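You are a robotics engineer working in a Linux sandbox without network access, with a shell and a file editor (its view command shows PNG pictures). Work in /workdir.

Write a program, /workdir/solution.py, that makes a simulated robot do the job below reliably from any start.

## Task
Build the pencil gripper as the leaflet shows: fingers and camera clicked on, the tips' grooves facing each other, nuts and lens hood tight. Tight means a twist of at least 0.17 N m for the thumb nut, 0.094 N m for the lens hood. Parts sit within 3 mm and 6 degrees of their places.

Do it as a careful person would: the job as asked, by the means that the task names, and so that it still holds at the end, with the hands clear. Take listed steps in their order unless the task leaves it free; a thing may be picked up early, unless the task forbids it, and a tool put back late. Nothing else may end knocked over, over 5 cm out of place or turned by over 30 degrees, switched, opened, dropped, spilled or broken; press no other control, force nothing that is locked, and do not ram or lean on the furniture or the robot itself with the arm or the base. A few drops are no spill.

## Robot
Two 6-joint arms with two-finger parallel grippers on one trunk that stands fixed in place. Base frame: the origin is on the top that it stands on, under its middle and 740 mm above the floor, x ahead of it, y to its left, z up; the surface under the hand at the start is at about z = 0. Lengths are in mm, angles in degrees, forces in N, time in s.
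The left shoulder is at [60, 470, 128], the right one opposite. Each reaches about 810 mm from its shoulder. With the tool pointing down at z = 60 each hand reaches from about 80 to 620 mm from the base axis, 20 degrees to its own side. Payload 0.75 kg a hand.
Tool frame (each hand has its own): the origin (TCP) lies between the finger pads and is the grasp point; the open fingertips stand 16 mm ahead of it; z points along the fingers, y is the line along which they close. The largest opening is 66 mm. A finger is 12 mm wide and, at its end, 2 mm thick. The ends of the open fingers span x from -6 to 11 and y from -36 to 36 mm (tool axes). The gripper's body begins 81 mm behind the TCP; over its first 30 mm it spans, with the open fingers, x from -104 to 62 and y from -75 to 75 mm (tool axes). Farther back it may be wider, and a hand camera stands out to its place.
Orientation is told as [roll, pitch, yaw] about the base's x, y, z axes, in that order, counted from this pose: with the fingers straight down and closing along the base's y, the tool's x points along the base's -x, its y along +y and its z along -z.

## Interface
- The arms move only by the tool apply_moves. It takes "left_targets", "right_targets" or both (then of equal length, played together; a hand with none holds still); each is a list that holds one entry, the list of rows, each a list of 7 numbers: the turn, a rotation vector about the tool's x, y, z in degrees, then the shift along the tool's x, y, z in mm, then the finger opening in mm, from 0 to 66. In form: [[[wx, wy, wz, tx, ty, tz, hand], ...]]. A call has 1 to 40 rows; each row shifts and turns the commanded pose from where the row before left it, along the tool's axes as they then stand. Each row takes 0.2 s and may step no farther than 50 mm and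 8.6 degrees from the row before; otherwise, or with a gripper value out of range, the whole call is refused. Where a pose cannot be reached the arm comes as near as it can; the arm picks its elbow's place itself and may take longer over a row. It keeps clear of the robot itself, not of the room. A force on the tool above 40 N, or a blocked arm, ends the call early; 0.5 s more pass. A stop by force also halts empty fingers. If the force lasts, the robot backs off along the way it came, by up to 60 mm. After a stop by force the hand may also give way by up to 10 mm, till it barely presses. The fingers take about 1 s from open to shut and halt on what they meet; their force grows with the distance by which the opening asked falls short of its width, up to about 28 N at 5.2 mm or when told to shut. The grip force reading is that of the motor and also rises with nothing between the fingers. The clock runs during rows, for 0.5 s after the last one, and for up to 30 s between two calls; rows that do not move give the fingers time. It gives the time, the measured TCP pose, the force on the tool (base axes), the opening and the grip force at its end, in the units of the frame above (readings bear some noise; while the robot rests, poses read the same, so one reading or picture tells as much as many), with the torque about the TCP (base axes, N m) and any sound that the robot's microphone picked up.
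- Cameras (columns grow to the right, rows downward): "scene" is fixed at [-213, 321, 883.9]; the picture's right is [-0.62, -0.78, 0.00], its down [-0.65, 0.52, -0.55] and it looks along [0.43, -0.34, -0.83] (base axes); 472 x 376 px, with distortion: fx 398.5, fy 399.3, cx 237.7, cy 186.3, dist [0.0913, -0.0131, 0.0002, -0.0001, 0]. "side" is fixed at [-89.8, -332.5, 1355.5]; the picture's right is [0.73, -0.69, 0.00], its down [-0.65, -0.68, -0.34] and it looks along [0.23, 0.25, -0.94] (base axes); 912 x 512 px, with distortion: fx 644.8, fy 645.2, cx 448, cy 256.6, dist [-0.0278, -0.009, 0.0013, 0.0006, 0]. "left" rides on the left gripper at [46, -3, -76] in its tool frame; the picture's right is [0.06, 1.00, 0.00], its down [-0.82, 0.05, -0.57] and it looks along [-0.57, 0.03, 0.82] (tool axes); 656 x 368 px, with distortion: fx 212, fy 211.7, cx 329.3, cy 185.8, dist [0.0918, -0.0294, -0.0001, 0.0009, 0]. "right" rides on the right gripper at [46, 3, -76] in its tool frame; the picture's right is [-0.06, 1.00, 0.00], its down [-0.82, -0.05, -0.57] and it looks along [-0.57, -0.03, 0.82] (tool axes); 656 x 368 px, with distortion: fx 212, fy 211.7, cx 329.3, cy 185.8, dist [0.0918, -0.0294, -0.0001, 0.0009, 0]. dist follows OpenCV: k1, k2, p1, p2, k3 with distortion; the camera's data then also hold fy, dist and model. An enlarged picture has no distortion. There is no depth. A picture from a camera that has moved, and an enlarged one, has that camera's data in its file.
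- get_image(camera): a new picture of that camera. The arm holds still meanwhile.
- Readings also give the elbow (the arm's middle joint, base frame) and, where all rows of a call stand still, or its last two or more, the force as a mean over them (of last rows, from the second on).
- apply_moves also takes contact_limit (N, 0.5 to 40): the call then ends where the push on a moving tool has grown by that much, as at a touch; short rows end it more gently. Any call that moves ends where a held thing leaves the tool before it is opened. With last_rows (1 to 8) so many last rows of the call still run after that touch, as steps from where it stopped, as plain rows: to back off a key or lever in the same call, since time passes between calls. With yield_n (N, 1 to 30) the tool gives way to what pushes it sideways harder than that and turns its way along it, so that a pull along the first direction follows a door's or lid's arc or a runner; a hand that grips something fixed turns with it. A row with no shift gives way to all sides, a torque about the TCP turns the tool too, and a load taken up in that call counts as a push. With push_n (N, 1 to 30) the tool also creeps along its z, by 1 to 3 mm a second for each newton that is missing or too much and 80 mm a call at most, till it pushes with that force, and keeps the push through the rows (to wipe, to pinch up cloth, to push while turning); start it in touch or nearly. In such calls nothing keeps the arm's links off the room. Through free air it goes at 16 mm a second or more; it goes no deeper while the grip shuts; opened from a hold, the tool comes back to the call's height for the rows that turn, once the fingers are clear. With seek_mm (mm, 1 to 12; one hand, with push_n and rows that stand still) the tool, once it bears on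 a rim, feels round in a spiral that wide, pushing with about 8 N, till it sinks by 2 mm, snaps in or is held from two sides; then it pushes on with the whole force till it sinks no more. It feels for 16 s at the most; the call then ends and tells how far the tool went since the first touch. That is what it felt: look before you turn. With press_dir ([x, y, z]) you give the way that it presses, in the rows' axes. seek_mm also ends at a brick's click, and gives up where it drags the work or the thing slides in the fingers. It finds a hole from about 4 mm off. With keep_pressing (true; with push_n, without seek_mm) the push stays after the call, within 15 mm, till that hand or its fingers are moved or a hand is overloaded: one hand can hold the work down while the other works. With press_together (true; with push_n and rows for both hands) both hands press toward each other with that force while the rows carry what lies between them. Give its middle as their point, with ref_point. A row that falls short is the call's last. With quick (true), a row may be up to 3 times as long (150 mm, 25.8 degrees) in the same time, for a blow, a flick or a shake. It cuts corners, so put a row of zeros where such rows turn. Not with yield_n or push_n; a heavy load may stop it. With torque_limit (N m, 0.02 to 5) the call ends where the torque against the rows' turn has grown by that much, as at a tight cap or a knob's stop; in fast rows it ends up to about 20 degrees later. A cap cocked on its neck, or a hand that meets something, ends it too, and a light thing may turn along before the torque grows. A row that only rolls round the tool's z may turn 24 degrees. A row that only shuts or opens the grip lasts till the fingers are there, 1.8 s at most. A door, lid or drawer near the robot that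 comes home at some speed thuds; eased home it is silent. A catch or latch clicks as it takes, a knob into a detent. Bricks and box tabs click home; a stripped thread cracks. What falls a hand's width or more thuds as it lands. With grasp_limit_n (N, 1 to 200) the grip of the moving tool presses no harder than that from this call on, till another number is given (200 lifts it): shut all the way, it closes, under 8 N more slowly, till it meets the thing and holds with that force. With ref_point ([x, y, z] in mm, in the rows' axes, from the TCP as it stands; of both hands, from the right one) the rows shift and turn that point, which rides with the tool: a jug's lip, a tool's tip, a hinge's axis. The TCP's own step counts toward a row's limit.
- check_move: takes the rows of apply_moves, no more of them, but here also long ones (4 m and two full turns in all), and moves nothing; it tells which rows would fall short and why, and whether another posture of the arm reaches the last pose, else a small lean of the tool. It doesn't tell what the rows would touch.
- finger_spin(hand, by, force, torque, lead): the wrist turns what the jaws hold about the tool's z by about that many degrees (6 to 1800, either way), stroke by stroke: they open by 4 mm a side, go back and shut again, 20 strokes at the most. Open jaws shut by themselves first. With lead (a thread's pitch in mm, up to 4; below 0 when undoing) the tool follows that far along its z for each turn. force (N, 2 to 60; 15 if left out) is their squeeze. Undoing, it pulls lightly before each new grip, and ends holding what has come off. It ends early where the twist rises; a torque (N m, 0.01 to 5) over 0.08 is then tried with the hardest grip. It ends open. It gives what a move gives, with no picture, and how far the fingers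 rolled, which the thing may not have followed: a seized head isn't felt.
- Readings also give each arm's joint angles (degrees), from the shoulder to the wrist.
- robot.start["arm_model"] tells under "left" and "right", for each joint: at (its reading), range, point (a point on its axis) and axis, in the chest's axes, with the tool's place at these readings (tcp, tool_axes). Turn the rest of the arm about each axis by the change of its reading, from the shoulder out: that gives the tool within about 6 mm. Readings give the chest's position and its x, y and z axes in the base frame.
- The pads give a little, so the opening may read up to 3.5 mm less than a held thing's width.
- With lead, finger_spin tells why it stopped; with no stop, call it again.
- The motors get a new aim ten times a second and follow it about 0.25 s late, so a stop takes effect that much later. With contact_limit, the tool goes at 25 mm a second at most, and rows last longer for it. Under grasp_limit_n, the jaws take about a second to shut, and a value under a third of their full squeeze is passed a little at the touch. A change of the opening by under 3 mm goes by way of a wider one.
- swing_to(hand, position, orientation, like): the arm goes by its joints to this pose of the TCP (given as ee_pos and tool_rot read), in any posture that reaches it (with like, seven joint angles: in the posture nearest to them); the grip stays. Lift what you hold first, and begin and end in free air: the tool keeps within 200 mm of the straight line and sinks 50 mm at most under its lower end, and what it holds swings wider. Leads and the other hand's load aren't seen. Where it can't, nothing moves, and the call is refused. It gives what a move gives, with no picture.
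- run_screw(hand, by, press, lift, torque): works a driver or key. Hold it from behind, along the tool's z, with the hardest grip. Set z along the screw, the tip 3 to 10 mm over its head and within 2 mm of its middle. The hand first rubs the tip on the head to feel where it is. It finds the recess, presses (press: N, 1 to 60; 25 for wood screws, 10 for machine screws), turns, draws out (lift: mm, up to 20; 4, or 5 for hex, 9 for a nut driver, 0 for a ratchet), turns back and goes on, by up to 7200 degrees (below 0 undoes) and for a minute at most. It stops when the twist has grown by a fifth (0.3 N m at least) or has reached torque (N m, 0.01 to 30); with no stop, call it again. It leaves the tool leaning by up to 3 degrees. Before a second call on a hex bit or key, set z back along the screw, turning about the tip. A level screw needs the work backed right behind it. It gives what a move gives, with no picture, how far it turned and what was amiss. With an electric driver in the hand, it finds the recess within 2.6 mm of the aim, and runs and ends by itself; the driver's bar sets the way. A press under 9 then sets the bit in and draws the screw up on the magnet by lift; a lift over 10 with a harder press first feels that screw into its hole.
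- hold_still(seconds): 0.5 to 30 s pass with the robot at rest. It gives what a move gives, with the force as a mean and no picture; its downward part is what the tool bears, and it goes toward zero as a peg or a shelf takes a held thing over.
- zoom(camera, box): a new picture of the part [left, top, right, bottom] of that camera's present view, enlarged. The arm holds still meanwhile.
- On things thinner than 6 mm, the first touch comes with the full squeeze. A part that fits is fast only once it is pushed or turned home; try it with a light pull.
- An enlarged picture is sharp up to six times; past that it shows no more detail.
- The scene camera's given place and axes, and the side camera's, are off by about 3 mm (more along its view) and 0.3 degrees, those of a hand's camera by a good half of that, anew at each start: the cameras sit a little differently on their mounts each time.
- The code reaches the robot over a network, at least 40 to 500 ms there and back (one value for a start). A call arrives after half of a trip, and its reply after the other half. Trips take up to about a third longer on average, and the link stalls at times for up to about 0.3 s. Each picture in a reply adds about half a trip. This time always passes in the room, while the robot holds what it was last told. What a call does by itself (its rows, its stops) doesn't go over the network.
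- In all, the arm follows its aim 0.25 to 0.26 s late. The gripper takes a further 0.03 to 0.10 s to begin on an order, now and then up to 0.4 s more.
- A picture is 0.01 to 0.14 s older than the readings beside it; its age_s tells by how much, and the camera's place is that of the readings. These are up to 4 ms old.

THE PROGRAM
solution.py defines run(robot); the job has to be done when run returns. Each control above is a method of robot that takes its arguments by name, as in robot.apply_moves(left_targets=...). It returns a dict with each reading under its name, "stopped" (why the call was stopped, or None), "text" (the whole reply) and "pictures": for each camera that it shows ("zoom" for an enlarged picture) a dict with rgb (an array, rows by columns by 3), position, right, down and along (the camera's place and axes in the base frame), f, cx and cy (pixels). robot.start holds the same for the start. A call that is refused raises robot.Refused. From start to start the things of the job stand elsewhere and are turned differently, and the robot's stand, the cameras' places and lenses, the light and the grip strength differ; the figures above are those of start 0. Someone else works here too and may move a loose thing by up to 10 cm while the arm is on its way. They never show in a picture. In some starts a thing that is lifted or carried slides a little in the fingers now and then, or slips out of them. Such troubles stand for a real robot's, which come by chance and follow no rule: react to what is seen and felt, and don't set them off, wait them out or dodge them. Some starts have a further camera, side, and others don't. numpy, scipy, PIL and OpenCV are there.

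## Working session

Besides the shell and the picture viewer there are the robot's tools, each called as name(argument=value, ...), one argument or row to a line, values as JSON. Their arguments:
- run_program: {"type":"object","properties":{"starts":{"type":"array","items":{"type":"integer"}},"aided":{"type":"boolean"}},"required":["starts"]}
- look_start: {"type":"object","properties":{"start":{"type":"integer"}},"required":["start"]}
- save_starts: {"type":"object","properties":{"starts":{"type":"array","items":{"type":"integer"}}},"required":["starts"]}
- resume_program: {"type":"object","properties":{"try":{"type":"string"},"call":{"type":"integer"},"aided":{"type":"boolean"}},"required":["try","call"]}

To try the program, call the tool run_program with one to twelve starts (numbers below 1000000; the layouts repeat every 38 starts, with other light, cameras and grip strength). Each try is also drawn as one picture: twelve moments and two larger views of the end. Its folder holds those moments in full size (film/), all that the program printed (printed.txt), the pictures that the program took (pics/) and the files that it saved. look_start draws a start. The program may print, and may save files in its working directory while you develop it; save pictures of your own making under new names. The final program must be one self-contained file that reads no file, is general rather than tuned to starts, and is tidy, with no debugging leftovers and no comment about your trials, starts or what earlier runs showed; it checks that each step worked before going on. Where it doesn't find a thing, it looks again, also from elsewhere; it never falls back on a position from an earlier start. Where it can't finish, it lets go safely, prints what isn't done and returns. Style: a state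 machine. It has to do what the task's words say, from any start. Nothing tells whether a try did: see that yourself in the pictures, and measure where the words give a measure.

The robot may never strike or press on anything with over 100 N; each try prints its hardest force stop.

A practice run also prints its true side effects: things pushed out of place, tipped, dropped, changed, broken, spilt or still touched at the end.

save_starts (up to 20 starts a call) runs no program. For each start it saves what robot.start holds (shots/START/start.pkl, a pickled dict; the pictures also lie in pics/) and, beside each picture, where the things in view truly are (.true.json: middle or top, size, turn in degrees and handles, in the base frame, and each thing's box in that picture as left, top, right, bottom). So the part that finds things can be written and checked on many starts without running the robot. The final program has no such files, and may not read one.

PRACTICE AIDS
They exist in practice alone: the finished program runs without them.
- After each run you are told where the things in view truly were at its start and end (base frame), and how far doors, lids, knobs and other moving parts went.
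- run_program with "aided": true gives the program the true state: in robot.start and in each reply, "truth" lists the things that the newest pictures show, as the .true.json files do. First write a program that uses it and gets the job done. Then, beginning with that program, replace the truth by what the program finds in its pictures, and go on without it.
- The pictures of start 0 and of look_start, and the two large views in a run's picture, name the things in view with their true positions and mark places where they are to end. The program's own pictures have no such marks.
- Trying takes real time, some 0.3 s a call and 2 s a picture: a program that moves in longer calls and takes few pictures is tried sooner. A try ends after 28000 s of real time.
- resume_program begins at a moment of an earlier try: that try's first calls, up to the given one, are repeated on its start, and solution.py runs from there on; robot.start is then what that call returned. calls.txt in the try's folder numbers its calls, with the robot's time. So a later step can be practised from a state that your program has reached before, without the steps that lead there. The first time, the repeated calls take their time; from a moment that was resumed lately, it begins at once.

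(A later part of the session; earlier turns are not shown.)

```bash
cd /workdir/dev; wc -l *.py; cat p_geom.py p_frames.py
```

```text
    23 anf.py
    10 anf2.py
    23 anlag.py
    19 anq.py
    22 anst.py
    20 armfit.py
    18 armfit2.py
    46 ba.py
     9 build.py
    30 fake.py
    48 fing.py
    15 fixp.py
    78 gba.py
    30 init_fit.py
    52 lib0.py
    10 m.py
    77 mdl.py
    21 mkviews.py
    13 mont.py
    13 mont2.py
    19 ortho.py
     8 ov.py
   252 p_arm.py
    66 p_frames.py
   377 p_geom.py
   300 p_job.py
   148 p_parts.py
   161 p_plan.py
   185 p_sight.py
    11 pixo.py
    12 reinit.py
     7 show.py
    36 stitch.py
    16 top.py
    18 tr.py
    22 u.py
    20 vis.py
    78 x_debug.py
    32 x_e1.py
    29 x_grip.py
    14 x_grip2.py
    10 x_plan.py
    28 x_steps.py
    29 x_t1.py
    21 x_t2.py
  2476 total
import numpy as np
import cv2
from scipy.spatial.transform import Rotation

# ---------------------------------------------------------------- poses
# A pose is a 4x4 matrix; a twist is (shift in mm, rotation vector in rad) in the pose's own axes.

DEG = np.pi / 180
DOWN = np.diag([-1.0, 1.0, -1.0, 1.0])


def pose(shift=(0, 0, 0), turn=None):
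    T = np.eye(4)
    T[:3, 3] = shift
    if turn is not None:
        T[:3, :3] = turn
    return T


def rot(vector):
    return cv2.Rodrigues(np.asarray(vector, float))[0]


def at(x=0.0, y=0.0, z=0.0, yaw=0.0):
    return pose((x, y, z), rot((0, 0, yaw * DEG)))


def pitched(angle):
    return pose(turn=rot((0, angle * DEG, 0)))


def inv(T):
    return pose(-T[:3, :3].T @ T[:3, 3], T[:3, :3].T)


def carry(T, points):
    return np.asarray(points, float) @ T[:3, :3].T + T[:3, 3]


def twisted(T, twist):
    return T @ pose(twist[:3], rot(twist[3:]))


def twist_between(A, B):
    D = inv(A) @ B
    return np.r_[D[:3, 3], Rotation.from_matrix(D[:3, :3]).as_rotvec()]


def adjoint(T):
    """Maps a twist in the axes of T to the same motion in the axes that T is given in."""
    R, (x, y, z) = T[:3, :3], T[:3, 3]
    return np.block([[R, np.array([[0, -z, y], [z, 0, -x], [-y, x, 0]]) @ R], [np.zeros((3, 3)), R]])


def yaw_of(T):
    return np.arctan2(T[1, 0], T[0, 0]) / DEG


def lean_of(T):
    return np.arccos(np.clip(abs(T[2, 2]), 0, 1)) / DEG


def wrap(angle, period=360.0):
    return (angle + period / 2) % period - period / 2


def norm(v):
    return np.linalg.norm(v, axis=-1)


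def unit(v):
    return v / np.maximum(norm(v), 1e-12)[..., None]


def spread(shift, turn):
    """Covariance of a twist from standard deviations in mm and degrees."""
    return np.diag(np.r_[np.ones(3) * shift, np.ones(3) * turn * DEG] ** 2)


# ---------------------------------------------------------------- shapes

def rect(w, d, x=0.0, y=0.0, corner=0.0):
    signs = ((1, 1), (-1, 1), (-1, -1), (1, -1))
    if not corner:
        return np.array([(x + a * w / 2, y + b * d / 2) for a, b in signs])
    arc = np.linspace(0, np.pi / 2, 6)
    return np.array([(x + a * (w / 2 - corner) + corner * np.cos(t), y + b * (d / 2 - corner) + corner * np.sin(t))
                     for i, (a, b) in enumerate(signs) for t in arc + i * np.pi / 2])


def disc(diameter, x=0.0, y=0.0, sides=24):
    t = np.arange(sides) * 2 * np.pi / sides
    return np.c_[np.cos(t), np.sin(t)] * diameter / 2 * (1 + 3.3 / sides ** 2) + (x, y)


def ring(outline, z):
    return np.c_[outline, np.full(len(outline), float(z))]


def prism(outline, low, high):
    return [ring(outline, low), ring(outline, high)]


def tenon(w, d, x, y, low, high, chamfer, taper):
    return prism(rect(w, d, x, y), low, high - taper) + [ring(rect(w - 2 * chamfer, d - 2 * chamfer, x, y), high)]


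def pin(diameter, x, low, high, chamfer, taper):
    return prism(disc(diameter, x, 0, 16), low, high - taper) + [ring(disc(diameter - 2 * chamfer, x, 0, 16), high)]


class Shape:
    """Flat faces, which hide what lies behind them, and the edges between them, which show in pictures."""

    def __init__(self, sides, owner, planes, tints, edges):
        self.sides = sides      # the faces' borders: start, end
        self.owner = owner      # the face of each side
        self.planes = planes    # for each face: a point and the normal
        self.tints = tints      # for each face: the name of its colour
        self.edges = edges      # start, end, the two faces' normals, (rounding, weight, 0)

    def __add__(self, other):
        return Shape(np.r_[self.sides, other.sides], np.r_[self.owner, other.owner + len(self.planes)],
                     np.r_[self.planes, other.planes], np.r_[self.tints, other.tints], np.r_[self.edges, other.edges])

    def __radd__(self, zero):
        return self

    def placed(self, T):
        R = T[:3, :3].T
        planes = np.stack([carry(T, self.planes[:, 0]), self.planes[:, 1] @ R], 1)
        edges = np.concatenate([carry(T, self.edges[:, :2]), self.edges[:, 2:4] @ R, self.edges[:, 4:]], 1)
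        return Shape(carry(T, self.sides), self.owner, planes, self.tints, edges)

    def unmarked(self):
        return Shape(self.sides, self.owner, self.planes, self.tints, self.edges[:0])

    def corners(self):
        return self.sides[:, 0]

    def cast(self, rays):
        """Depth and face first met by the rays (x, y, 1) from the origin."""
        depth, face = np.full(len(rays), np.inf), np.full(len(rays), -1)
        offset = (self.planes[:, 0] * self.planes[:, 1]).sum(1)
        usable = offset < 0
        usable[self.owner[self.sides[:, 0, 2] < 3]] = False
        sides, owner = self.sides[usable[self.owner]], self.owner[usable[self.owner]]
        a, b = (sides[:, k, :2] / sides[:, k, 2:] for k in (0, 1))
        order = np.argsort(rays[:, 1])
        first, last = np.sort(np.searchsorted(rays[order, 1], np.c_[a[:, 1], b[:, 1]]), axis=1).T
        count = last - first
        s = np.repeat(np.arange(len(a)), count)
        r = order[np.arange(len(s)) - np.repeat(np.cumsum(count) - count - first, count)]
        crossed = a[s, 0] + (rays[r, 1] - a[s, 1]) * (b[s, 0] - a[s, 0]) / (b[s, 1] - a[s, 1]) > rays[r, 0]
        pairs, times = np.unique(r[crossed] * len(offset) + owner[s[crossed]], return_counts=True)
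        r, f = np.divmod(pairs[times % 2 == 1], len(offset))
        z = offset[f] / ((rays[r] * self.planes[f, 1, :2]).sum(1) + self.planes[f, 1, 2])
        far_first = np.argsort(-z)
        depth[r[far_first]], face[r[far_first]] = z[far_first], f[far_first]
        return depth, face


def solid(rings, tint, holes=(), pockets=(), rounding=0.0, weight=1.0, foot=1.0, top=1.0):
    """A body through anticlockwise rings, with holes through it and pockets in its top.
    foot and top weigh the edges of its first and last ring."""
    sides, owner, planes, edges = [], [], [], []

    def face(loops, normal):
        for loop in loops:
            sides.append(np.stack([loop, np.roll(loop, -1, 0)], 1))
            owner.append(np.full(len(loop), len(planes)))
        planes.append([loops[0][0], normal])

    def edge(a, b, n1, n2, share):
        edges.append(np.stack([a, b, n1, n2, np.tile([rounding, weight * share, 0], (len(a), 1))], 1))

    def wall(wall_rings, sign, below):
        for low, high in zip(wall_rings, wall_rings[1:]):
            low2, high2 = np.roll(low, -1, 0), np.roll(high, -1, 0)
            normals = sign * unit(np.cross(high2 - low, high - low2))
            for quad, normal in zip(np.stack([low, low2, high2, high], 1), normals):
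                face([quad], normal)
            edge(low, low2, np.broadcast_to(below, low.shape), normals, foot if low is wall_rings[0] else 1)
            edge(low, high, np.roll(normals, 1, 0), normals, 1)
            below = normals
        edge(high, high2, normals, np.broadcast_to(up, low.shape), top)

    up = unit(np.cross(rings[-1], np.roll(rings[-1], -1, 0)).sum(0))
    face([rings[0]] + [h[0] for h in holes], -up)
    face([rings[-1]] + [h[-1] for h in (*holes, *pockets)], up)
    wall(rings, 1, -up)
    for hole in holes:
        wall(hole, -1, -up)
    for pocket in pockets:
        face([pocket[0]], up)
        wall(pocket, -1, up)
    edges = np.concatenate(edges)
    return Shape(np.concatenate(sides), np.concatenate(owner), np.array(planes),
                 np.array([tint] * len(planes), dtype='U8'), edges[edges[:, 4, 1] > 0])


# ---------------------------------------------------------------- pictures and edge fitting

class Picture:
    """An undistorted picture with its camera's pose as read."""

    def __init__(self, data):
        self.f, self.centre = data['f'], np.array([data['cx'], data['cy']]) - PIXEL_ORIGIN
        axes = np.array([data['right'], data['down'], data['along']]).T
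        self.read = pose(data['position'], Rotation.from_matrix(axes).as_matrix())
        self.rgb = np.ascontiguousarray(data['rgb'])
        self.size = np.array(self.rgb.shape[1::-1])
        if 'dist' in data:
            lens = np.array([[self.f, 0, self.centre[0]], [0, data['fy'], self.centre[1]], [0, 0, 1]])
            ideal = np.array([[self.f, 0, self.centre[0]], [0, self.f, self.centre[1]], [0, 0, 1]])
            grid = cv2.initUndistortRectifyMap(lens, np.array(data['dist'], float), None, ideal, tuple(self.size), cv2.CV_32FC1)
            self.rgb = cv2.remap(self.rgb, *grid, cv2.INTER_CUBIC, borderMode=cv2.BORDER_REPLICATE)
        self.tone = cv2.GaussianBlur(np.sqrt(self.rgb.astype(np.float32) + 6), (0, 0), 0.7)
        self.maps = {}

    def project(self, points):
        return points[..., :2] / np.maximum(points[..., 2:], 1e-3) * self.f + self.centre

    def rays(self, pixels):
        return (pixels - self.centre) / self.f

    def inside(self, pixels, margin=0):
        return ((pixels >= margin) & (pixels <= self.size - 1 - margin)).all(-1)

    def sample(self, pixels, image=None):
        grid = pixels.reshape(len(pixels), -1, 2).astype(np.float32)
        values = cv2.remap(self.tone if image is None else image, grid, None, cv2.INTER_LINEAR,
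                           borderMode=cv2.BORDER_REPLICATE)
        return values.reshape(pixels.shape[:-1] + (-1,))

    def edge_maps(self, shrink):
        """How much each place of the shrunk picture looks like an edge, for eight directions."""
        if shrink not in self.maps:
            tone = cv2.resize(self.tone, None, fx=1 / shrink, fy=1 / shrink, interpolation=cv2.INTER_AREA)
            gx, gy = cv2.Scharr(tone, -1, 1, 0) / 32, cv2.Scharr(tone, -1, 0, 1) / 32
            xx, xy, yy = (gx * gx).sum(2), (gx * gy).sum(2), (gy * gy).sum(2)
            energy = xx + yy
            strength = energy / (energy + 0.03 * shrink)
            maps = []
            for t in np.arange(8) * np.pi / 8:
                c, s = float(np.cos(t)), float(np.sin(t))
                maps.append(strength * ((c * c * xx + 2 * c * s * xy + s * s * yy) / (energy + 1e-6)) ** 6)
            maps = np.array([cv2.GaussianBlur(cv2.dilate(m, np.ones((3, 3))), (0, 0), 0.8) for m in maps])
            self.maps[shrink] = maps - 0.5 * maps.mean(0)
        return self.maps[shrink]


PIXEL_ORIGIN = 0.5


def outline(shape, T, picture, screen=None, spacing=6.0, margin=3):
    """Points on the edges of the shape that show when it lies at T before the camera and behind the screen:
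    their places and directions in the shape's axes, their weights and the edges they lie on."""
    seen = shape.placed(T)
    a, b, n1, n2, extra = seen.edges.transpose(1, 0, 2)
    front1, front2 = (n1 * a).sum(1) < 0, (n2 * a).sum(1) < 0
    bend = (n1 * n2).sum(1)
    rim = front1 != front2
    shown = (rim | (front1 & front2 & (bend < 0.87))) & (np.minimum(a[:, 2], b[:, 2]) > 10)
    length = norm(picture.project(a) - picture.project(b)) * shown
    ends = np.cumsum(length)
    marks = np.arange(spacing / 2, ends[-1] if len(ends) else 0, spacing)
    e = np.searchsorted(ends, marks)
    t = (ends[e] - marks) / length[e]
    points = a[e] + (b - a)[e] * t[:, None]
    pixels = picture.project(points)
    keep = picture.inside(pixels, margin)
    e, t, points, pixels = e[keep], t[keep], points[keep], pixels[keep]
    keep = seen.cast(picture.rays(pixels))[0] > points[:, 2] - 0.15
    if screen is not None and len(e):
        around = pixels[:, None] + [[2, 2], [-2, 2], [2, -2], [-2, -2]]
        nearest = screen.cast(picture.rays(around.reshape(-1, 2)))[0].reshape(-1, 4).min(1)
        keep &= nearest > points[:, 2] - 1.0 - 8 * points[:, 2] / picture.f
    e, t, points = e[keep], t[keep], points[keep]
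    along, middle = unit(b - a)[e], unit(n1 + n2)[e]
    graze = unit(np.cross(along, points))
    graze *= np.sign((graze * middle).sum(1))[:, None]
    inward = middle * np.sqrt(2 / np.maximum(1 + bend[e], 0.2))[:, None]
    points = points + extra[e, :1] * (np.where(rim[e, None], graze, middle) - inward)
    return carry(inv(T), points), along @ T[:3, :3], extra[e, 1] * np.where(rim[e], 1.0, 0.6), (e, t)


def edge_normals(picture, T, points, along):
    pixels = picture.project(carry(T, points))
    tangent = unit(picture.project(carry(T, points + 0.01 * along)) - pixels)
    return pixels, tangent[:, ::-1] * (1, -1)


def edge_slopes(picture, T, points, normals):
    """How far each point moves across its edge in the picture for each component of a twist of T."""
    P = carry(T, points)
    d = np.c_[normals, -(normals * P[:, :2]).sum(1) / P[:, 2]] * (picture.f / P[:, 2:]) @ T[:3, :3]
    return np.c_[d, np.cross(points, d)]


def edges_across(picture, pixels, normals, reach):
    """The steps of colour along each normal: their distances in pixels and how clear they are."""
    steps = np.arange(-reach - 2, reach + 3)
    tangent = normals[:, ::-1] * (1, -1)
    grid = (pixels[:, None, None] + normals[:, None, None] * steps[None, :, None, None]
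            + tangent[:, None, None] * np.array([-2.0, 0, 2])[None, None, :, None])
    profile = picture.sample(grid).mean(2)
    slope = norm(profile[:, 2:] - profile[:, :-2]) / 2
    before, here, after = slope[:, :-2], slope[:, 1:-1], slope[:, 2:]
    peak = (here > before) & (here >= after)
    offset = steps[2:-2] + 0.5 * (before - after) / np.minimum(before - 2 * here + after, -1e-6) * peak
    clear = peak * here ** 4 / (here ** 4 + 0.14 ** 4) * np.minimum(1, 0.6 + 0.5 * here)
    return offset, clear


class Fit:
    """A fitted pose, the information that the pictures hold on it, and the share of its edges that they show."""

    def __init__(self, T, info, pull, quality, count):
        self.T, self.info, self.pull, self.quality, self.count = T, info, pull, quality, count


def refine(views, shape, T, expected, doubt, reach=8, spacing=6.0):
    """Fits the pose T of a shape to the edges in views of (picture, camera pose, screen before the shape),
    held to the expected pose with the covariance doubt."""
    hold = np.linalg.inv(doubt)
    rounds = [(reach, (reach / 2, reach / 3, reach / 4, reach / 6))] * (reach > 4) + [(4, (1.6, 1.2, 0.9)), (3, (0.8, 0.7))]
    for far, blurs in rounds:
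        found = []
        for picture, camera, screen in views:
            rel = inv(camera) @ T
            points, along, weight, _ = outline(shape, rel, picture, screen, spacing)
            if len(points):
                pixels, normals = edge_normals(picture, rel, points, along)
                offset, clear = edges_across(picture, pixels, normals, far)
                found.append((edge_slopes(picture, rel, points, normals), offset, clear, weight))
        if not found:
            return Fit(T, np.zeros((6, 6)), np.zeros(6), 0.0, 0)
        J, offset, clear, weight = map(np.concatenate, zip(*found))
        worth = weight / (0.5 ** 2 * max(3.0, len(J) / 40))
        pulled, x = twist_between(T, expected), np.zeros(6)
        for blur in np.repeat(blurs, 2):
            match = clear * np.exp(-0.5 * ((offset - (J @ x)[:, None]) / blur) ** 2)
            total = match.sum(1)
            aim = (match * offset).sum(1) / (total + 1e-9)
            w = worth * total / (total + 0.15) * min(1, (1.2 / blur) ** 2)
            info = J.T @ (J * w[:, None])
            x = np.linalg.solve(info + hold, J.T @ (w * aim) + hold @ pulled)
        T = twisted(T, x)
    near = (clear * np.exp(-0.5 * ((offset - (J @ x)[:, None]) / 1.0) ** 2)).max(1)
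    return Fit(T, info, J.T @ (w * (aim - J @ x)), float(near @ weight / weight.sum()), len(J))


def slide(picture, shape, T, radius, screen=None, shrink=3, count=2):
    """The best shifts of the shape's outline within the picture, up to radius pixels, as (score, shift)."""
    points, along, weight, _ = outline(shape, T, picture, screen, 2.5 * shrink, -radius)
    if len(points) < 8:
        return []
    pixels, normals = edge_normals(picture, T, points, along)
    r = int(radius / shrink) + 1
    maps = picture.edge_maps(shrink)
    maps = np.pad(maps, ((0, 0), (2 * r + 2,) * 2, (2 * r + 2,) * 2), constant_values=0.15)
    bins = np.round(np.arctan2(normals[:, 1], normals[:, 0]) * 8 / np.pi).astype(int) % 8
    cells = np.round((pixels + 0.5) / shrink - 0.5).astype(int) + r + 2
    score = np.zeros((2 * r + 1, 2 * r + 1), np.float32)
    for k, (u, v), w in zip(bins, cells, weight / weight.sum()):
        score += float(w) * maps[k, v:v + 2 * r + 1, u:u + 2 * r + 1]
    vs, us = np.nonzero(score >= cv2.dilate(score, np.ones((5, 5))))
    best = np.argsort(-score[vs, us])[:count]
    return [(float(score[vs[i], us[i]]), np.array([us[i] - r, vs[i] - r]) * float(shrink)) for i in best]


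def shifted_in_view(picture, T, shift, centre):
    """The pose before the camera that moves the shape's centre by so many pixels at the same distance."""
    P = carry(T, centre)
    ray = np.r_[picture.rays(picture.project(P) + shift), 1]
    return pose(unit(ray) * norm(P) - P) @ T
from p_geom import *

# ---------------------------------------------------------------- what is known of all poses

class Estimate:
    """One Kalman filter over the errors of all frames: arms, cameras and things."""

    def __init__(self):
        self.frames, self.cov = [], np.zeros((0, 0))

    def add(self, frame):
        self.frames.append(frame)
        self.cov = np.pad(self.cov, (0, 6))
        return slice(len(self.cov) - 6, len(self.cov))

    def slopes(self, viewer, frame):
        return adjoint(inv(frame.pose())) @ (frame.motion() - viewer.motion())

    def doubt(self, viewer, frame):
        H = self.slopes(viewer, frame)
        return H @ self.cov @ H.T

    def learn(self, viewer, frame, seen, info, pull, floor):
        """Takes in that the frame was seen at this pose from the viewer. floor is the least doubt of such a sight."""
        H, total = self.slopes(viewer, frame), np.zeros(len(self.cov))
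        for _ in range(3):
            H = self.slopes(viewer, frame)
            miss = twist_between(inv(viewer.pose()) @ frame.pose(), seen) + H @ total
            gain = self.cov @ H.T @ np.linalg.inv(np.eye(6) + info @ (H @ self.cov @ H.T + floor))
            step = gain @ (info @ miss + pull) - total
            for each in self.frames:
                each.correct(step[each.slot])
            total += step
        self.cov = self.cov - gain @ info @ H @ self.cov
        self.cov = (self.cov + self.cov.T) / 2


class Frame:
    """A pose in the axes of a parent frame."""

    def __init__(self, estimate, parent, local, doubt):
        self.estimate, self.slot = estimate, estimate.add(self)
        self.put(parent, local, doubt)

    def put(self, parent, local, doubt):
        self.parent, self.local = parent, local
        self.estimate.cov[self.slot] = self.estimate.cov[:, self.slot] = 0
        self.loosen(doubt)

    def loosen(self, doubt):
        self.estimate.cov[self.slot, self.slot] += doubt

    def pose(self):
        return self.local if self.parent is None else self.parent.pose() @ self.local

    def own_motion(self):
        return adjoint(self.pose())

    def motion(self):
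        """The twist in the base axes that each error of the estimate gives this frame."""
        G = np.zeros((6, len(self.estimate.cov))) if self.parent is None else self.parent.motion()
        G[:, self.slot] += self.own_motion()
        return G

    def correct(self, twist):
        self.local = twisted(self.local, twist)
```

```bash
cd /workdir/dev; cat p_arm.py p_parts.py
```

```text
from p_frames import *

# ---------------------------------------------------------------- arms

ELBOW, FOREARM, HAND = np.array([59.55, 0, 300]), 300.0, 199.85
UPPER, CRANK = norm(ELBOW), np.arctan2(ELBOW[0], ELBOW[2])
JOINT_RANGE = np.array([[-170, -100, 12, -170, 14, -171], [170, 68, 172, 170, 123, 171]])
JOINT_LAG = np.array([[-0.15, -2.2, -0.7, -0.3, -0.35, -0.25], [0.15, -0.2, 0.15, 0.3, 0.3, 0.25]])
LAG_RANGE = np.array([0.15, 0.9, 0.6, 0.25, 0.3, 0.25])
JOINT_SCATTER = np.array([0.08, 0.17, 0.25, 0.15, 0.15, 0.15])
WIDEST = 66.0


def linkage(sign, joints):
    """The tool's pose from the shoulder, and the twist of each joint."""
    q = np.asarray(joints) * DEG
    waist = rot((0, 0, sign * q[0]))
    elbow, forearm = waist @ rot((0, q[1], 0)) @ ELBOW, waist @ rot((0, q[1] + q[2], 0))
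    wrist, rolled = elbow + FOREARM * forearm[:, 2], forearm @ rot((0, 0, sign * q[3]))
    tool = rolled @ rot((0, q[4], 0)) @ rot((0, 0, sign * q[5]))
    axes = np.array([(0, 0, sign), waist[:, 1], waist[:, 1], sign * forearm[:, 2], rolled[:, 1], sign * tool[:, 2]])
    points = np.array([np.zeros(3), np.zeros(3), elbow, wrist, wrist, wrist])
    return pose(wrist + HAND * tool[:, 2], tool), np.c_[np.cross(points, axes), axes].T


def solve_joints(sign, T):
    """The joints that bring the tool to T from the shoulder, or None beyond the arm's length."""
    wrist = T[:3, 3] - HAND * T[:3, 2]
    span, bearing = norm(wrist), np.arctan2(wrist[1], wrist[0])
    if not 20 < span < UPPER + FOREARM:
        return None
    lift = np.arctan2(norm(wrist[:2]), wrist[2]) - np.arccos((UPPER ** 2 + span ** 2 - FOREARM ** 2) / (2 * UPPER * span))
    bend = np.arccos((span ** 2 - UPPER ** 2 - FOREARM ** 2) / (2 * UPPER * FOREARM))
    M = (rot((0, 0, bearing)) @ rot((0, lift + bend, 0))).T @ T[:3, :3]
    return np.array([sign * bearing, lift - CRANK, bend + CRANK, sign * np.arctan2(M[1, 2], M[0, 2]),
                     np.arccos(np.clip(M[2, 2], -1, 1)), sign * np.arctan2(M[2, 1], -M[2, 0])]) / DEG


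class Links(Frame):
    """The tool from the shoulder. Its errors are the offsets of the joints' readings."""

    def __init__(self, estimate, parent, sign):
        self.sign, self.read, self.offsets = sign, np.zeros(6), np.zeros(6)
        super().__init__(estimate, parent, np.eye(4), np.diag(np.array([1.2, 1.0, 1.0, 2.0, 2.0, 4.0]) * DEG) ** 2)

    def own_motion(self):
        return adjoint(self.parent.pose()) @ self.twists

    def correct(self, twist):
        self.offsets = self.offsets + twist / DEG
        self.local, self.twists = linkage(self.sign, self.read + self.offsets)


class Arm:
    """Moves one arm to true poses, making up for the errors of its readings and the friction of its joints."""

    def __init__(self, link, estimate, side):
        self.link, self.estimate, self.side = link, estimate, side
        self.sign = 1 if side == 'right' else -1
        self.shoulder = at(60, -470 * self.sign, 128.2)
        self.stand = Frame(estimate, None, self.shoulder, spread(2.5, 0.35))
        self.links = Links(estimate, self.stand, self.sign)
        self.tool = Frame(estimate, self.links, np.eye(4), spread(0.25, 0.07))
        self.lag, self.opening = JOINT_LAG.copy(), WIDEST
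        self.update(link.robot.start)
        self.command = self.read_pose(self.joints + self.lag.mean(0))
        mount = inv(self.read_pose(self.joints)) @ Picture(link.robot.start['pictures'][side]).read
        self.mount, self.camera = mount, Frame(estimate, self.tool, mount, spread([1.3, 1.3, 2.5], 0.15))
        self.last_look, self.unsure = self.tool.pose(), True

    def read_pose(self, joints):
        return self.shoulder @ linkage(self.sign, joints)[0]

    def update(self, reply):
        """Takes the readings; the pose read sharpens the rounded joint angles."""
        q = np.delete(reply[self.side + '_joint angles'], 2)
        turn = Rotation.from_euler('xyz', reply[self.side + '_tool_rot'], degrees=True).as_matrix()
        T, twists = linkage(self.sign, q)
        scale = 1 / np.r_[[0.1] * 3, [0.05 * DEG] * 3]
        J = scale[:, None] * (adjoint(inv(T)) @ twists) * DEG
        miss = scale * twist_between(self.shoulder @ T, pose(reply[self.side + '_ee_pos'], turn) @ DOWN)
        self.joints = self.links.read = q + np.linalg.solve(J.T @ J + np.eye(6) / 0.035 ** 2, J.T @ miss)
        self.links.correct(np.zeros(6))
        self.width = reply[self.side + '_gripper_width']
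        self.force = np.array(reply.get(self.side + '_mean force', reply[self.side + '_contact_force']))

    def age(self):
        """What a look taught about the play of the arm holds only near the pose of that look."""
        moved = twist_between(self.last_look, self.tool.pose())
        kept = np.exp(-norm(moved[:3]) / 150 - norm(moved[3:]) / (60 * DEG))
        slot, cov = self.tool.slot, self.estimate.cov
        self.tool.local = twisted(np.eye(4), kept * twist_between(np.eye(4), self.tool.local))
        cov[slot] *= kept
        cov[:, slot] *= kept
        self.tool.loosen((1 - kept ** 2) * spread(0.25, 0.07))
        self.links.loosen(np.eye(6) * (0.01 * DEG) ** 2)
        self.last_look = self.tool.pose()

    def pose(self):
        return self.tool.pose()

    def joints_for(self, T):
        q = solve_joints(self.sign, inv(self.stand.local) @ T @ inv(self.tool.local))
        if q is None:
            return None
        q = wrap(q - self.links.offsets)
        return q if (q > JOINT_RANGE[0]).all() and (q < JOINT_RANGE[1]).all() else None

    def pose_at(self, joints):
        return self.stand.local @ linkage(self.sign, joints + self.links.offsets)[0] @ self.tool.local

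    def play(self, commands, opening=None, rest=1, **limits):
        """Commands these joint angles row by row."""
        self.opening = self.opening if opening is None else float(np.clip(opening, 0, WIDEST))
        rows = []
        for q in commands:
            goal = self.read_pose(q)
            whole = twist_between(self.command, goal)
            for left in range(int(max(norm(whole[:3]) / 48, norm(whole[3:]) / (8.3 * DEG))) + 1, 0, -1):
                step = twist_between(self.command, goal) / left
                self.command = twisted(self.command, step)
                rows.append([*map(float, step[3:] / DEG), *map(float, step[:3]), self.opening])
        rows += [[0.0] * 6 + [self.opening]] * rest
        for first in range(0, len(rows), 40):
            reply = self.link.call('apply_moves', **{self.side + '_targets': [rows[first:first + 40]]}, **limits)
            if reply['stopped']:
                self.command, self.unsure = self.read_pose(self.joints), True
                return False
        return True

    def follow(self, path, opening=None, rest=1, free=True):
        """Leads the joints along the path, each commanded ahead by its lag in the way that it turns.
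        In free air it learns the lag of the joints that turn to the end."""
        before, lead, commands = self.joints, self.lag.mean(0), []
        closing = path[-1] - ([before] + path)[max(0, len(path) - 3)]
        for q in path:
            turning = abs(q - before) > 0.04
            lead = np.where(turning, np.where(q > before, self.lag[1], self.lag[0]), lead)
            before = np.where(turning, q, before)
            commands.append(q + lead)
        done = self.play(commands, opening, rest)
        if done and free and rest:
            self.learn_lag(path[-1], closing * (abs(closing) > 0.3))
        return done

    def learn_lag(self, goal, ways):
        self.lag[(ways > 0).astype(int), range(6)] += 0.35 * np.clip(goal - self.joints, -0.6, 0.6) * (ways != 0)
        self.lag = np.clip(self.lag, JOINT_LAG - LAG_RANGE, JOINT_LAG + LAG_RANGE)

    def paced(self, leg, pace):
        """Rows along a leg of joint angles, eased at both ends."""
        leg = np.array(leg)
        shifts = norm(np.diff([self.pose_at(q)[:3, 3] for q in leg], axis=0))
        along = np.r_[0, np.cumsum(np.maximum(shifts / pace, abs(np.diff(leg, axis=0)).max(1) / 6) + 1e-9)]
        t = np.linspace(0, 1, int(1.3 * along[-1]) + 2)[1:]
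        t = (t - 0.6 * np.sin(2 * np.pi * t) / (2 * np.pi)) * along[-1]
        return list(np.array([np.interp(t, along, column) for column in leg.T]).T)

    def glide(self, legs, pace, **how):
        return self.follow([q for leg in legs for q in self.paced(leg, pace)], **how)

    def move(self, goal, pace, **how):
        """A short, straight move."""
        here = self.pose()
        whole = twist_between(here, goal)
        leg = [self.joints_for(twisted(here, t * whole)) for t in np.linspace(0, 1, int(norm(whole[:3]) / 8) + 2)[1:]]
        if any(q is None for q in leg):
            raise Trouble('a pose is out of reach')
        return self.glide([[self.joints] + leg], pace, **how)

    def nudge(self, steps, free=True):
        """Turns some joints by these small steps while the others rest."""
        goal = self.joints + steps
        lead = np.where(steps == 0, self.lag.mean(0), np.where(steps > 0, self.lag[1], self.lag[0]))
        done = self.play([goal + lead], rest=2)
        if done and free:
            self.learn_lag(goal, steps)
        return done

    def dip(self, depth):
        """Lowers the tool by the shoulder alone, which keeps it best in line."""
        return self.nudge(np.eye(6)[1] * depth / -self.slopes(self.pose()[:3, 3])[2, 1], free=False)

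    def miss(self, goal, point):
        """How far the tool is from the goal at a point of the goal, in the base axes."""
        now = self.pose()
        held = carry(inv(goal), point)
        return np.r_[point - carry(now, held), Rotation.from_matrix(goal[:3, :3] @ now[:3, :3].T).as_rotvec() / DEG]

    def slopes(self, point):
        """How the point and the tool move for a degree of each joint."""
        J = adjoint(pose(-point)) @ self.links.own_motion()
        return np.r_[J[:3] * DEG, J[3:]]

    def offset(self, goal, point, tolerance, above):
        """How far, in tolerances, the tool is from where a dip of above mm would bring it to the goal,
        and how a degree of each joint changes that."""
        miss, J = self.miss(goal, point), self.slopes(carry(self.pose() @ inv(goal), point))
        after_dip = np.eye(6) - np.outer(J[:, 1] / J[2, 1] * (1, 1, 0, 1, 1, 1), np.eye(6)[2])
        return (after_dip @ miss + (0, 0, above, 0, 0, 0)) / tolerance, after_dip @ J / tolerance[:, None]

    def settle(self, goal, point, tolerance, above=0.0, tries=10):
        """Nudges as few joints as will do till the tool is within the tolerance (x, y, z, and degrees about them)."""
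        for attempt in range(tries):
            miss, J = self.offset(goal, point, np.array(tolerance), above)
            if max(norm(miss[:2]), abs(miss[2:]).max()) < 1 + 0.6 * attempt / tries:
                return attempt
            options = []
            for choice in range(1, 64):
                used = (choice >> np.arange(6)) % 2
                A = J * used
                steps = np.linalg.solve(A.T @ A + 0.05 * np.eye(6), A.T @ miss) * used
                left = miss - A @ steps
                options.append((norm(left[:2]) ** 2 + 0.6 * (left[2:] ** 4).sum() + 0.15 * ((A * JOINT_SCATTER) ** 2).sum(), steps))
            if not self.nudge(min(options, key=lambda option: option[0])[1]):
                raise Trouble('a move was stopped')
        return tries

    def grip(self, opening, **limits):
        """Opens or shuts the fingers while the joints rest."""
        self.play([self.joints + self.lag.mean(0)], rest=0)
        return self.play([], opening, rest=3, **limits)

    def resync(self):
        """After a stop or a spin the commanded pose is unknown; a swing in free air sets it anew."""
        T = self.read_pose(self.joints + self.lag.mean(0))
        angles = Rotation.from_matrix((T @ DOWN)[:3, :3]).as_euler('xyz', degrees=True)
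        try:
            self.link.call('swing_to', hand=self.side, position=T[:3, 3].tolist(), orientation=angles.tolist(),
                           like=np.insert(self.joints, 2, 0).tolist())
            self.command, self.unsure = T, False
        except self.link.robot.Refused:
            pass


class Trouble(Exception):
    """A step that went wrong."""


class Link:
    """Passes calls to the robot and its readings to the arms."""

    def __init__(self, robot):
        self.robot, self.arms, self.clicks = robot, [], 0

    def call(self, name, **arguments):
        reply = getattr(self.robot, name)(**arguments)
        for arm in self.arms:
            if arm.side + '_joint angles' in reply:
                arm.update(reply)
        self.reply = reply
        return reply
from p_arm import *

# ---------------------------------------------------------------- the kit
# The axes of the base: x along its studs, y toward the camera post, z up. A part's origin is under its middle.

PLATE = rect(110, 56, corner=8)


def block(w, d, low, high, tint, x=0.0, y=0.0, **more):
    return solid(prism(rect(w, d, x, y), low, high), tint, **more)


def tube(outer, inner, low, high, tint, **more):
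    return solid(prism(disc(outer), low, high), tint, [prism(disc(inner), low, high)], **more)


def plate(low, high, tint, openings, bore=6.7, rounding=0.45, **more):
    holes = [disc(bore, x, 0, 16) for x in (-46, 46)] + openings
    return solid(prism(PLATE, low, high), tint, [prism(hole, low, high) for hole in holes], rounding=rounding, **more)


def base_shape():
    return (block(150, 116, 0, 7.5, 'black', y=8, rounding=0.5, weight=0.25)
            + solid(prism(disc(40, sides=12), 7.5, 22), 'metal', weight=0)
            + solid(prism(PLATE, 21.7, 28), 'metal', rounding=0.45)
            + block(25.9, 33, 21.7, 27.8, 'metal', y=44.5, rounding=0.45)
            + solid(tenon(10.05, 10.05, 0, 48.1, 27.8, 43.9, 1.5, 2.35), 'metal')
            + solid(prism(rect(36.7, 36.7), 28, 32.8), 'black', [prism(rect(31.3, 31.3), 28, 32.8)], rounding=0.3)
            + block(9.05, 42.8, 28, 35.7, 'white', x=28, pockets=[prism(rect(3.2, 37, 28), 29, 35.7)])
            + sum(solid(pin(5.75, x, 28, 93.1, 0.85, 1.6), 'metal') for x in (-46.05, 46.05))
            + sum(solid(prism(disc(9, x, y, 12), 7.5, 9), 'metal', foot=0) for x in (-64.1, 64.1) for y in (-40.05, 40.05)))


def board_shape():
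    return block(2.5, 36, 0, 26, 'green') + sum(
        block(1.5, 10, 9, 22, 'black', x=2 * k, y=-7 * k) + block(1.8, 9.9, 12.8, 16.9, 'metal', x=2.15 * k, y=8 * k)
        for k in (-1, 1))


def motor_shape():
    return (block(29.8, 29.8, 0, 6.2, 'metal', rounding=1.2, top=0) + block(29.8, 29.8, 6.2, 23.8, 'black', rounding=1.2)
            + block(29.8, 29.8, 23.8, 30.3, 'metal', rounding=1.2, foot=0) + solid(pin(5.8, 0, 30.3, 56, 1.4, 2.3), 'metal'))


def guide_shape():
    return (solid(prism(PLATE, 0, 5), 'blue', [prism(disc(8, sides=16), 0, 5)], rounding=0.45, top=0)
            + plate(5, 16, 'blue', [rect(76.3, 48.4)], foot=0)
            + sum(block(21, 18.75, 5, 14.9, 'blue', x=x, rounding=0.45) for x in (-27.7, 27.7)))


def pinion_shape():
    tooth = [(9.2, -1.1), (11.85, -1.1), (13.75, -0.48), (13.75, 0.48), (11.85, 1.1), (9.2, 1.1)]
    teeth = np.concatenate([tooth @ rot((0, 0, angle * DEG))[:2, :2].T for angle in range(15, 360, 30)])
    return solid(prism(teeth, 0, 10), 'brass', [prism(disc(7), 0, 10)])


def jaw_shape():
    tooth = [(-2.02, -2.22), (-0.54, -6.6), (0.54, -6.6), (2.02, -2.22)]
    teeth = [(x + 2 * np.pi * k, y) for k in range(-4, 5) for x, y in tooth]
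    return (solid(prism(np.array([(-32, 6.5), (-32, -2.22), *teeth, (32, -2.22), (32, 6.5)]), 0, 9.9), 'grey')
            + solid(tenon(12, 9, -16, 2.1, 9.9, 34, 1.45, 2.35), 'grey'))


def finger_shape():
    return (block(18.75, 15.7, 0, 16.7, 'white', y=10, rounding=0.65) + block(12, 19.1, 0, 16.7, 'white', y=-7.3, rounding=0.65)
            + solid(tenon(8, 12, 0, -8.95, 16.7, 52, 1.45, 2.25), 'white'))


def tip_shape():
    head = np.array([(-7.35, 15.7), (7.35, 15.7), (7.35, 19.15), (4.2, 23), (7.35, 26.9), (7.35, 30), (-2.1, 30), (-7.35, 23.9)])
    return (block(14.4, 18.1, 0, 15.7, 'red', rounding=0.6, top=0)
            + solid([np.insert(head, 1, y, axis=1) for y in (9.2, -9.2)], 'red', rounding=0.3))


class Kind:
    """A sort of thing. It looks the same again after a turn of period degrees (0: it is round).
    A grip is the point between the finger ends, the turn of their closing line from y, and the width there.
    rest is what the part comes on."""

    def __init__(self, name, shape, period, grips=(), rest=None, threaded=False):
        self.name, self.shape, self.period, self.grips = name, shape, period, grips
        self.rest, self.threaded = rest, threaded
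        self.low, self.high = shape.corners().min(0), shape.corners().max(0)
        self.centre, self.radius = (self.low + self.high) / 2, norm(self.high - self.low) / 2

    def turns(self):
        return [at(yaw=angle) for angle in range(0, 360, self.period or 15)]


HOLDER = Kind('board holder', block(40.1, 56, -5, 7.65, 'wood', rounding=0.45), 180)
STAND = Kind('cover stand', block(70.1, 40.3, -12, 0, 'wood'), 180)
BASE = Kind('base', base_shape(), 360)
BOARD = Kind('driver board', board_shape(), 180, [((0, 0, 12), 0, 36)], HOLDER)
MOTOR = Kind('motor', motor_shape(), 90, [((0, 0, 14), 0, 29.8)])
RING = Kind('light ring', plate(0, 8, 'mint', [rect(76, 48.1)], 6.4), 180, [((0, 0, 2.6), 0, 56)])
SHELL = Kind('motor shell', plate(0, 24, 'black', [rect(76.1, 48.1)], 6.9), 180, [((0, 0, 10), 0, 56)])
GUIDE = Kind('jaw guide', guide_shape(), 180, [((0, 0, 4), 0, 56)])
PINION = Kind('pinion', pinion_shape(), 30, [((0, 0, 3), 0, 26.8)])
JAW = Kind('toothed jaw', jaw_shape(), 360, [((-16, 2.1, 16), 0, 9), ((-16, 2.1, 16), 90, 12)])
COVER = Kind('slotted cover', plate(0, 6, 'metal', [rect(57.8, 10.6, 0, y) for y in (-19.1, 19.1)] + [disc(16.75)], 6.8, 0.3),
             180, [((0, 0, 2.2), 0, 56)], STAND)
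BEARING = Kind('ball bearing', tube(15.5, 7.15, 0, 9.5, 'metal', rounding=0.5) + tube(13.7, 9.65, 9.5, 9.55, 'red', foot=0),
               0, [((0, 0, 5), 0, 15.5)])
NUT = Kind('thumb nut', solid(prism(disc(13.7), 0, 12.15), 'brass') + tube(23.7, 6.6, 12.15, 24, 'brass'), 0,
           [((0, 0, 11), 0, 23.7)], threaded=True)
FINGER = Kind('gripper finger', finger_shape(), 360, [((0, 10, 6), 90, 18.75), ((0, -8.95, 24), 90, 8), ((0, -8.95, 24), 0, 12)])
TIP = Kind('grooved tip', tip_shape(), 360, [((0, 0, 10), 0, 18.3)])
POST = Kind('camera post', block(18.75, 18.75, 0, 40, 'orange', rounding=1.05) + solid(tenon(8.95, 8.95, 0, 0, 40, 49, 1.45, 2.2), 'orange'),
            90, [((0, 0, 26), 0, 18.75)])
CAMERA = Kind('camera', solid(prism(rect(28.05, 28.05, corner=4.25), 0, 23.9), 'grey', rounding=0.25)
              + solid(pin(11.45, 0, 23.9, 30.7, 0.9, 1.2), 'black'), 90, [((0, 0, 11), 0, 28)])
HOOD = Kind('lens hood', tube(21.8, 12.45, 0, 13.9, 'black'), 0, [((0, 0, 3.5), 0, 21.8)], threaded=True)


class Step:
    """A part's seat on the base and the height of its origin when it first meets what takes it, which is the part of
    step on, or the base. lead is the point of the part that has to be placed best, to within play mm."""

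    def __init__(self, kind, seat, entry, on=None, lead=(0, 0, 0), play=0.5):
        self.kind, self.seat, self.entry, self.on, self.lead, self.play = kind, seat, entry, on, np.array(lead, float), play


STEPS = [Step(BOARD, at(28, 0, 28), 35.7, play=0.3), Step(MOTOR, at(0, 0, 28), 32.8, play=0.4),
         Step(RING, at(0, 0, 28), 93.1, play=0.4), Step(SHELL, at(0, 0, 36), 93.1), Step(GUIDE, at(0, 0, 60), 93.1),
         Step(PINION, at(0, 0, 65), 84, 1),
         Step(JAW, at(0, 16.9, 65), 76, 4, play=0.35), Step(JAW, at(0, -16.9, 65, 180), 76, 4, play=0.35),
         Step(COVER, at(0, 0, 76), 99), Step(BEARING, at(0, 0, 75), 84, 1, play=0.35),
         Step(NUT, at(-46, 0, 82), 93.1), Step(NUT, at(46, 0, 82), 93.1),
         Step(FINGER, at(-16, 9, 82.5), 99, 6, (0, 10, 0)), Step(FINGER, at(16, -9, 82.5, 180), 99, 7, (0, 10, 0)),
         Step(TIP, at(-16, 0, 120), 134.5, 12), Step(TIP, at(16, 0, 120, 180), 134.5, 13),
         Step(POST, at(0, 48.1, 28), 43.9), Step(CAMERA, at(0, 48.1, 68), 77, 16), Step(HOOD, at(0, 48.1, 92), 98.7, 17)]


# ---------------------------------------------------------------- the gripper

def finger_rings(levels):
    return [ring(rect(front - back, outer - inner, (front + back) / 2, (inner + outer) / 2), z)
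            for z, back, front, inner, outer in levels]


FINGER_END = solid(finger_rings([(-30, -17.4, 17.55, 4.35, 22.35), (16, -1.37, 8.63, -0.1, 1.55)]), 'black', foot=0)
FINGER_ROOT = solid(finger_rings([(-70, -22, 27, 4, 32), (-52, -26, 31, 4, 34), (-44, -23, 28.5, 4, 34),
                                  (-38, -20, 24, 4, 32), (-30, -17, 15, 4, 24)]), 'black', weight=0)


def both_fingers(shape, width):
    one = shape.placed(at(y=width / 2))
    return one + one.placed(np.diag([1.0, -1, 1, 1]))
```

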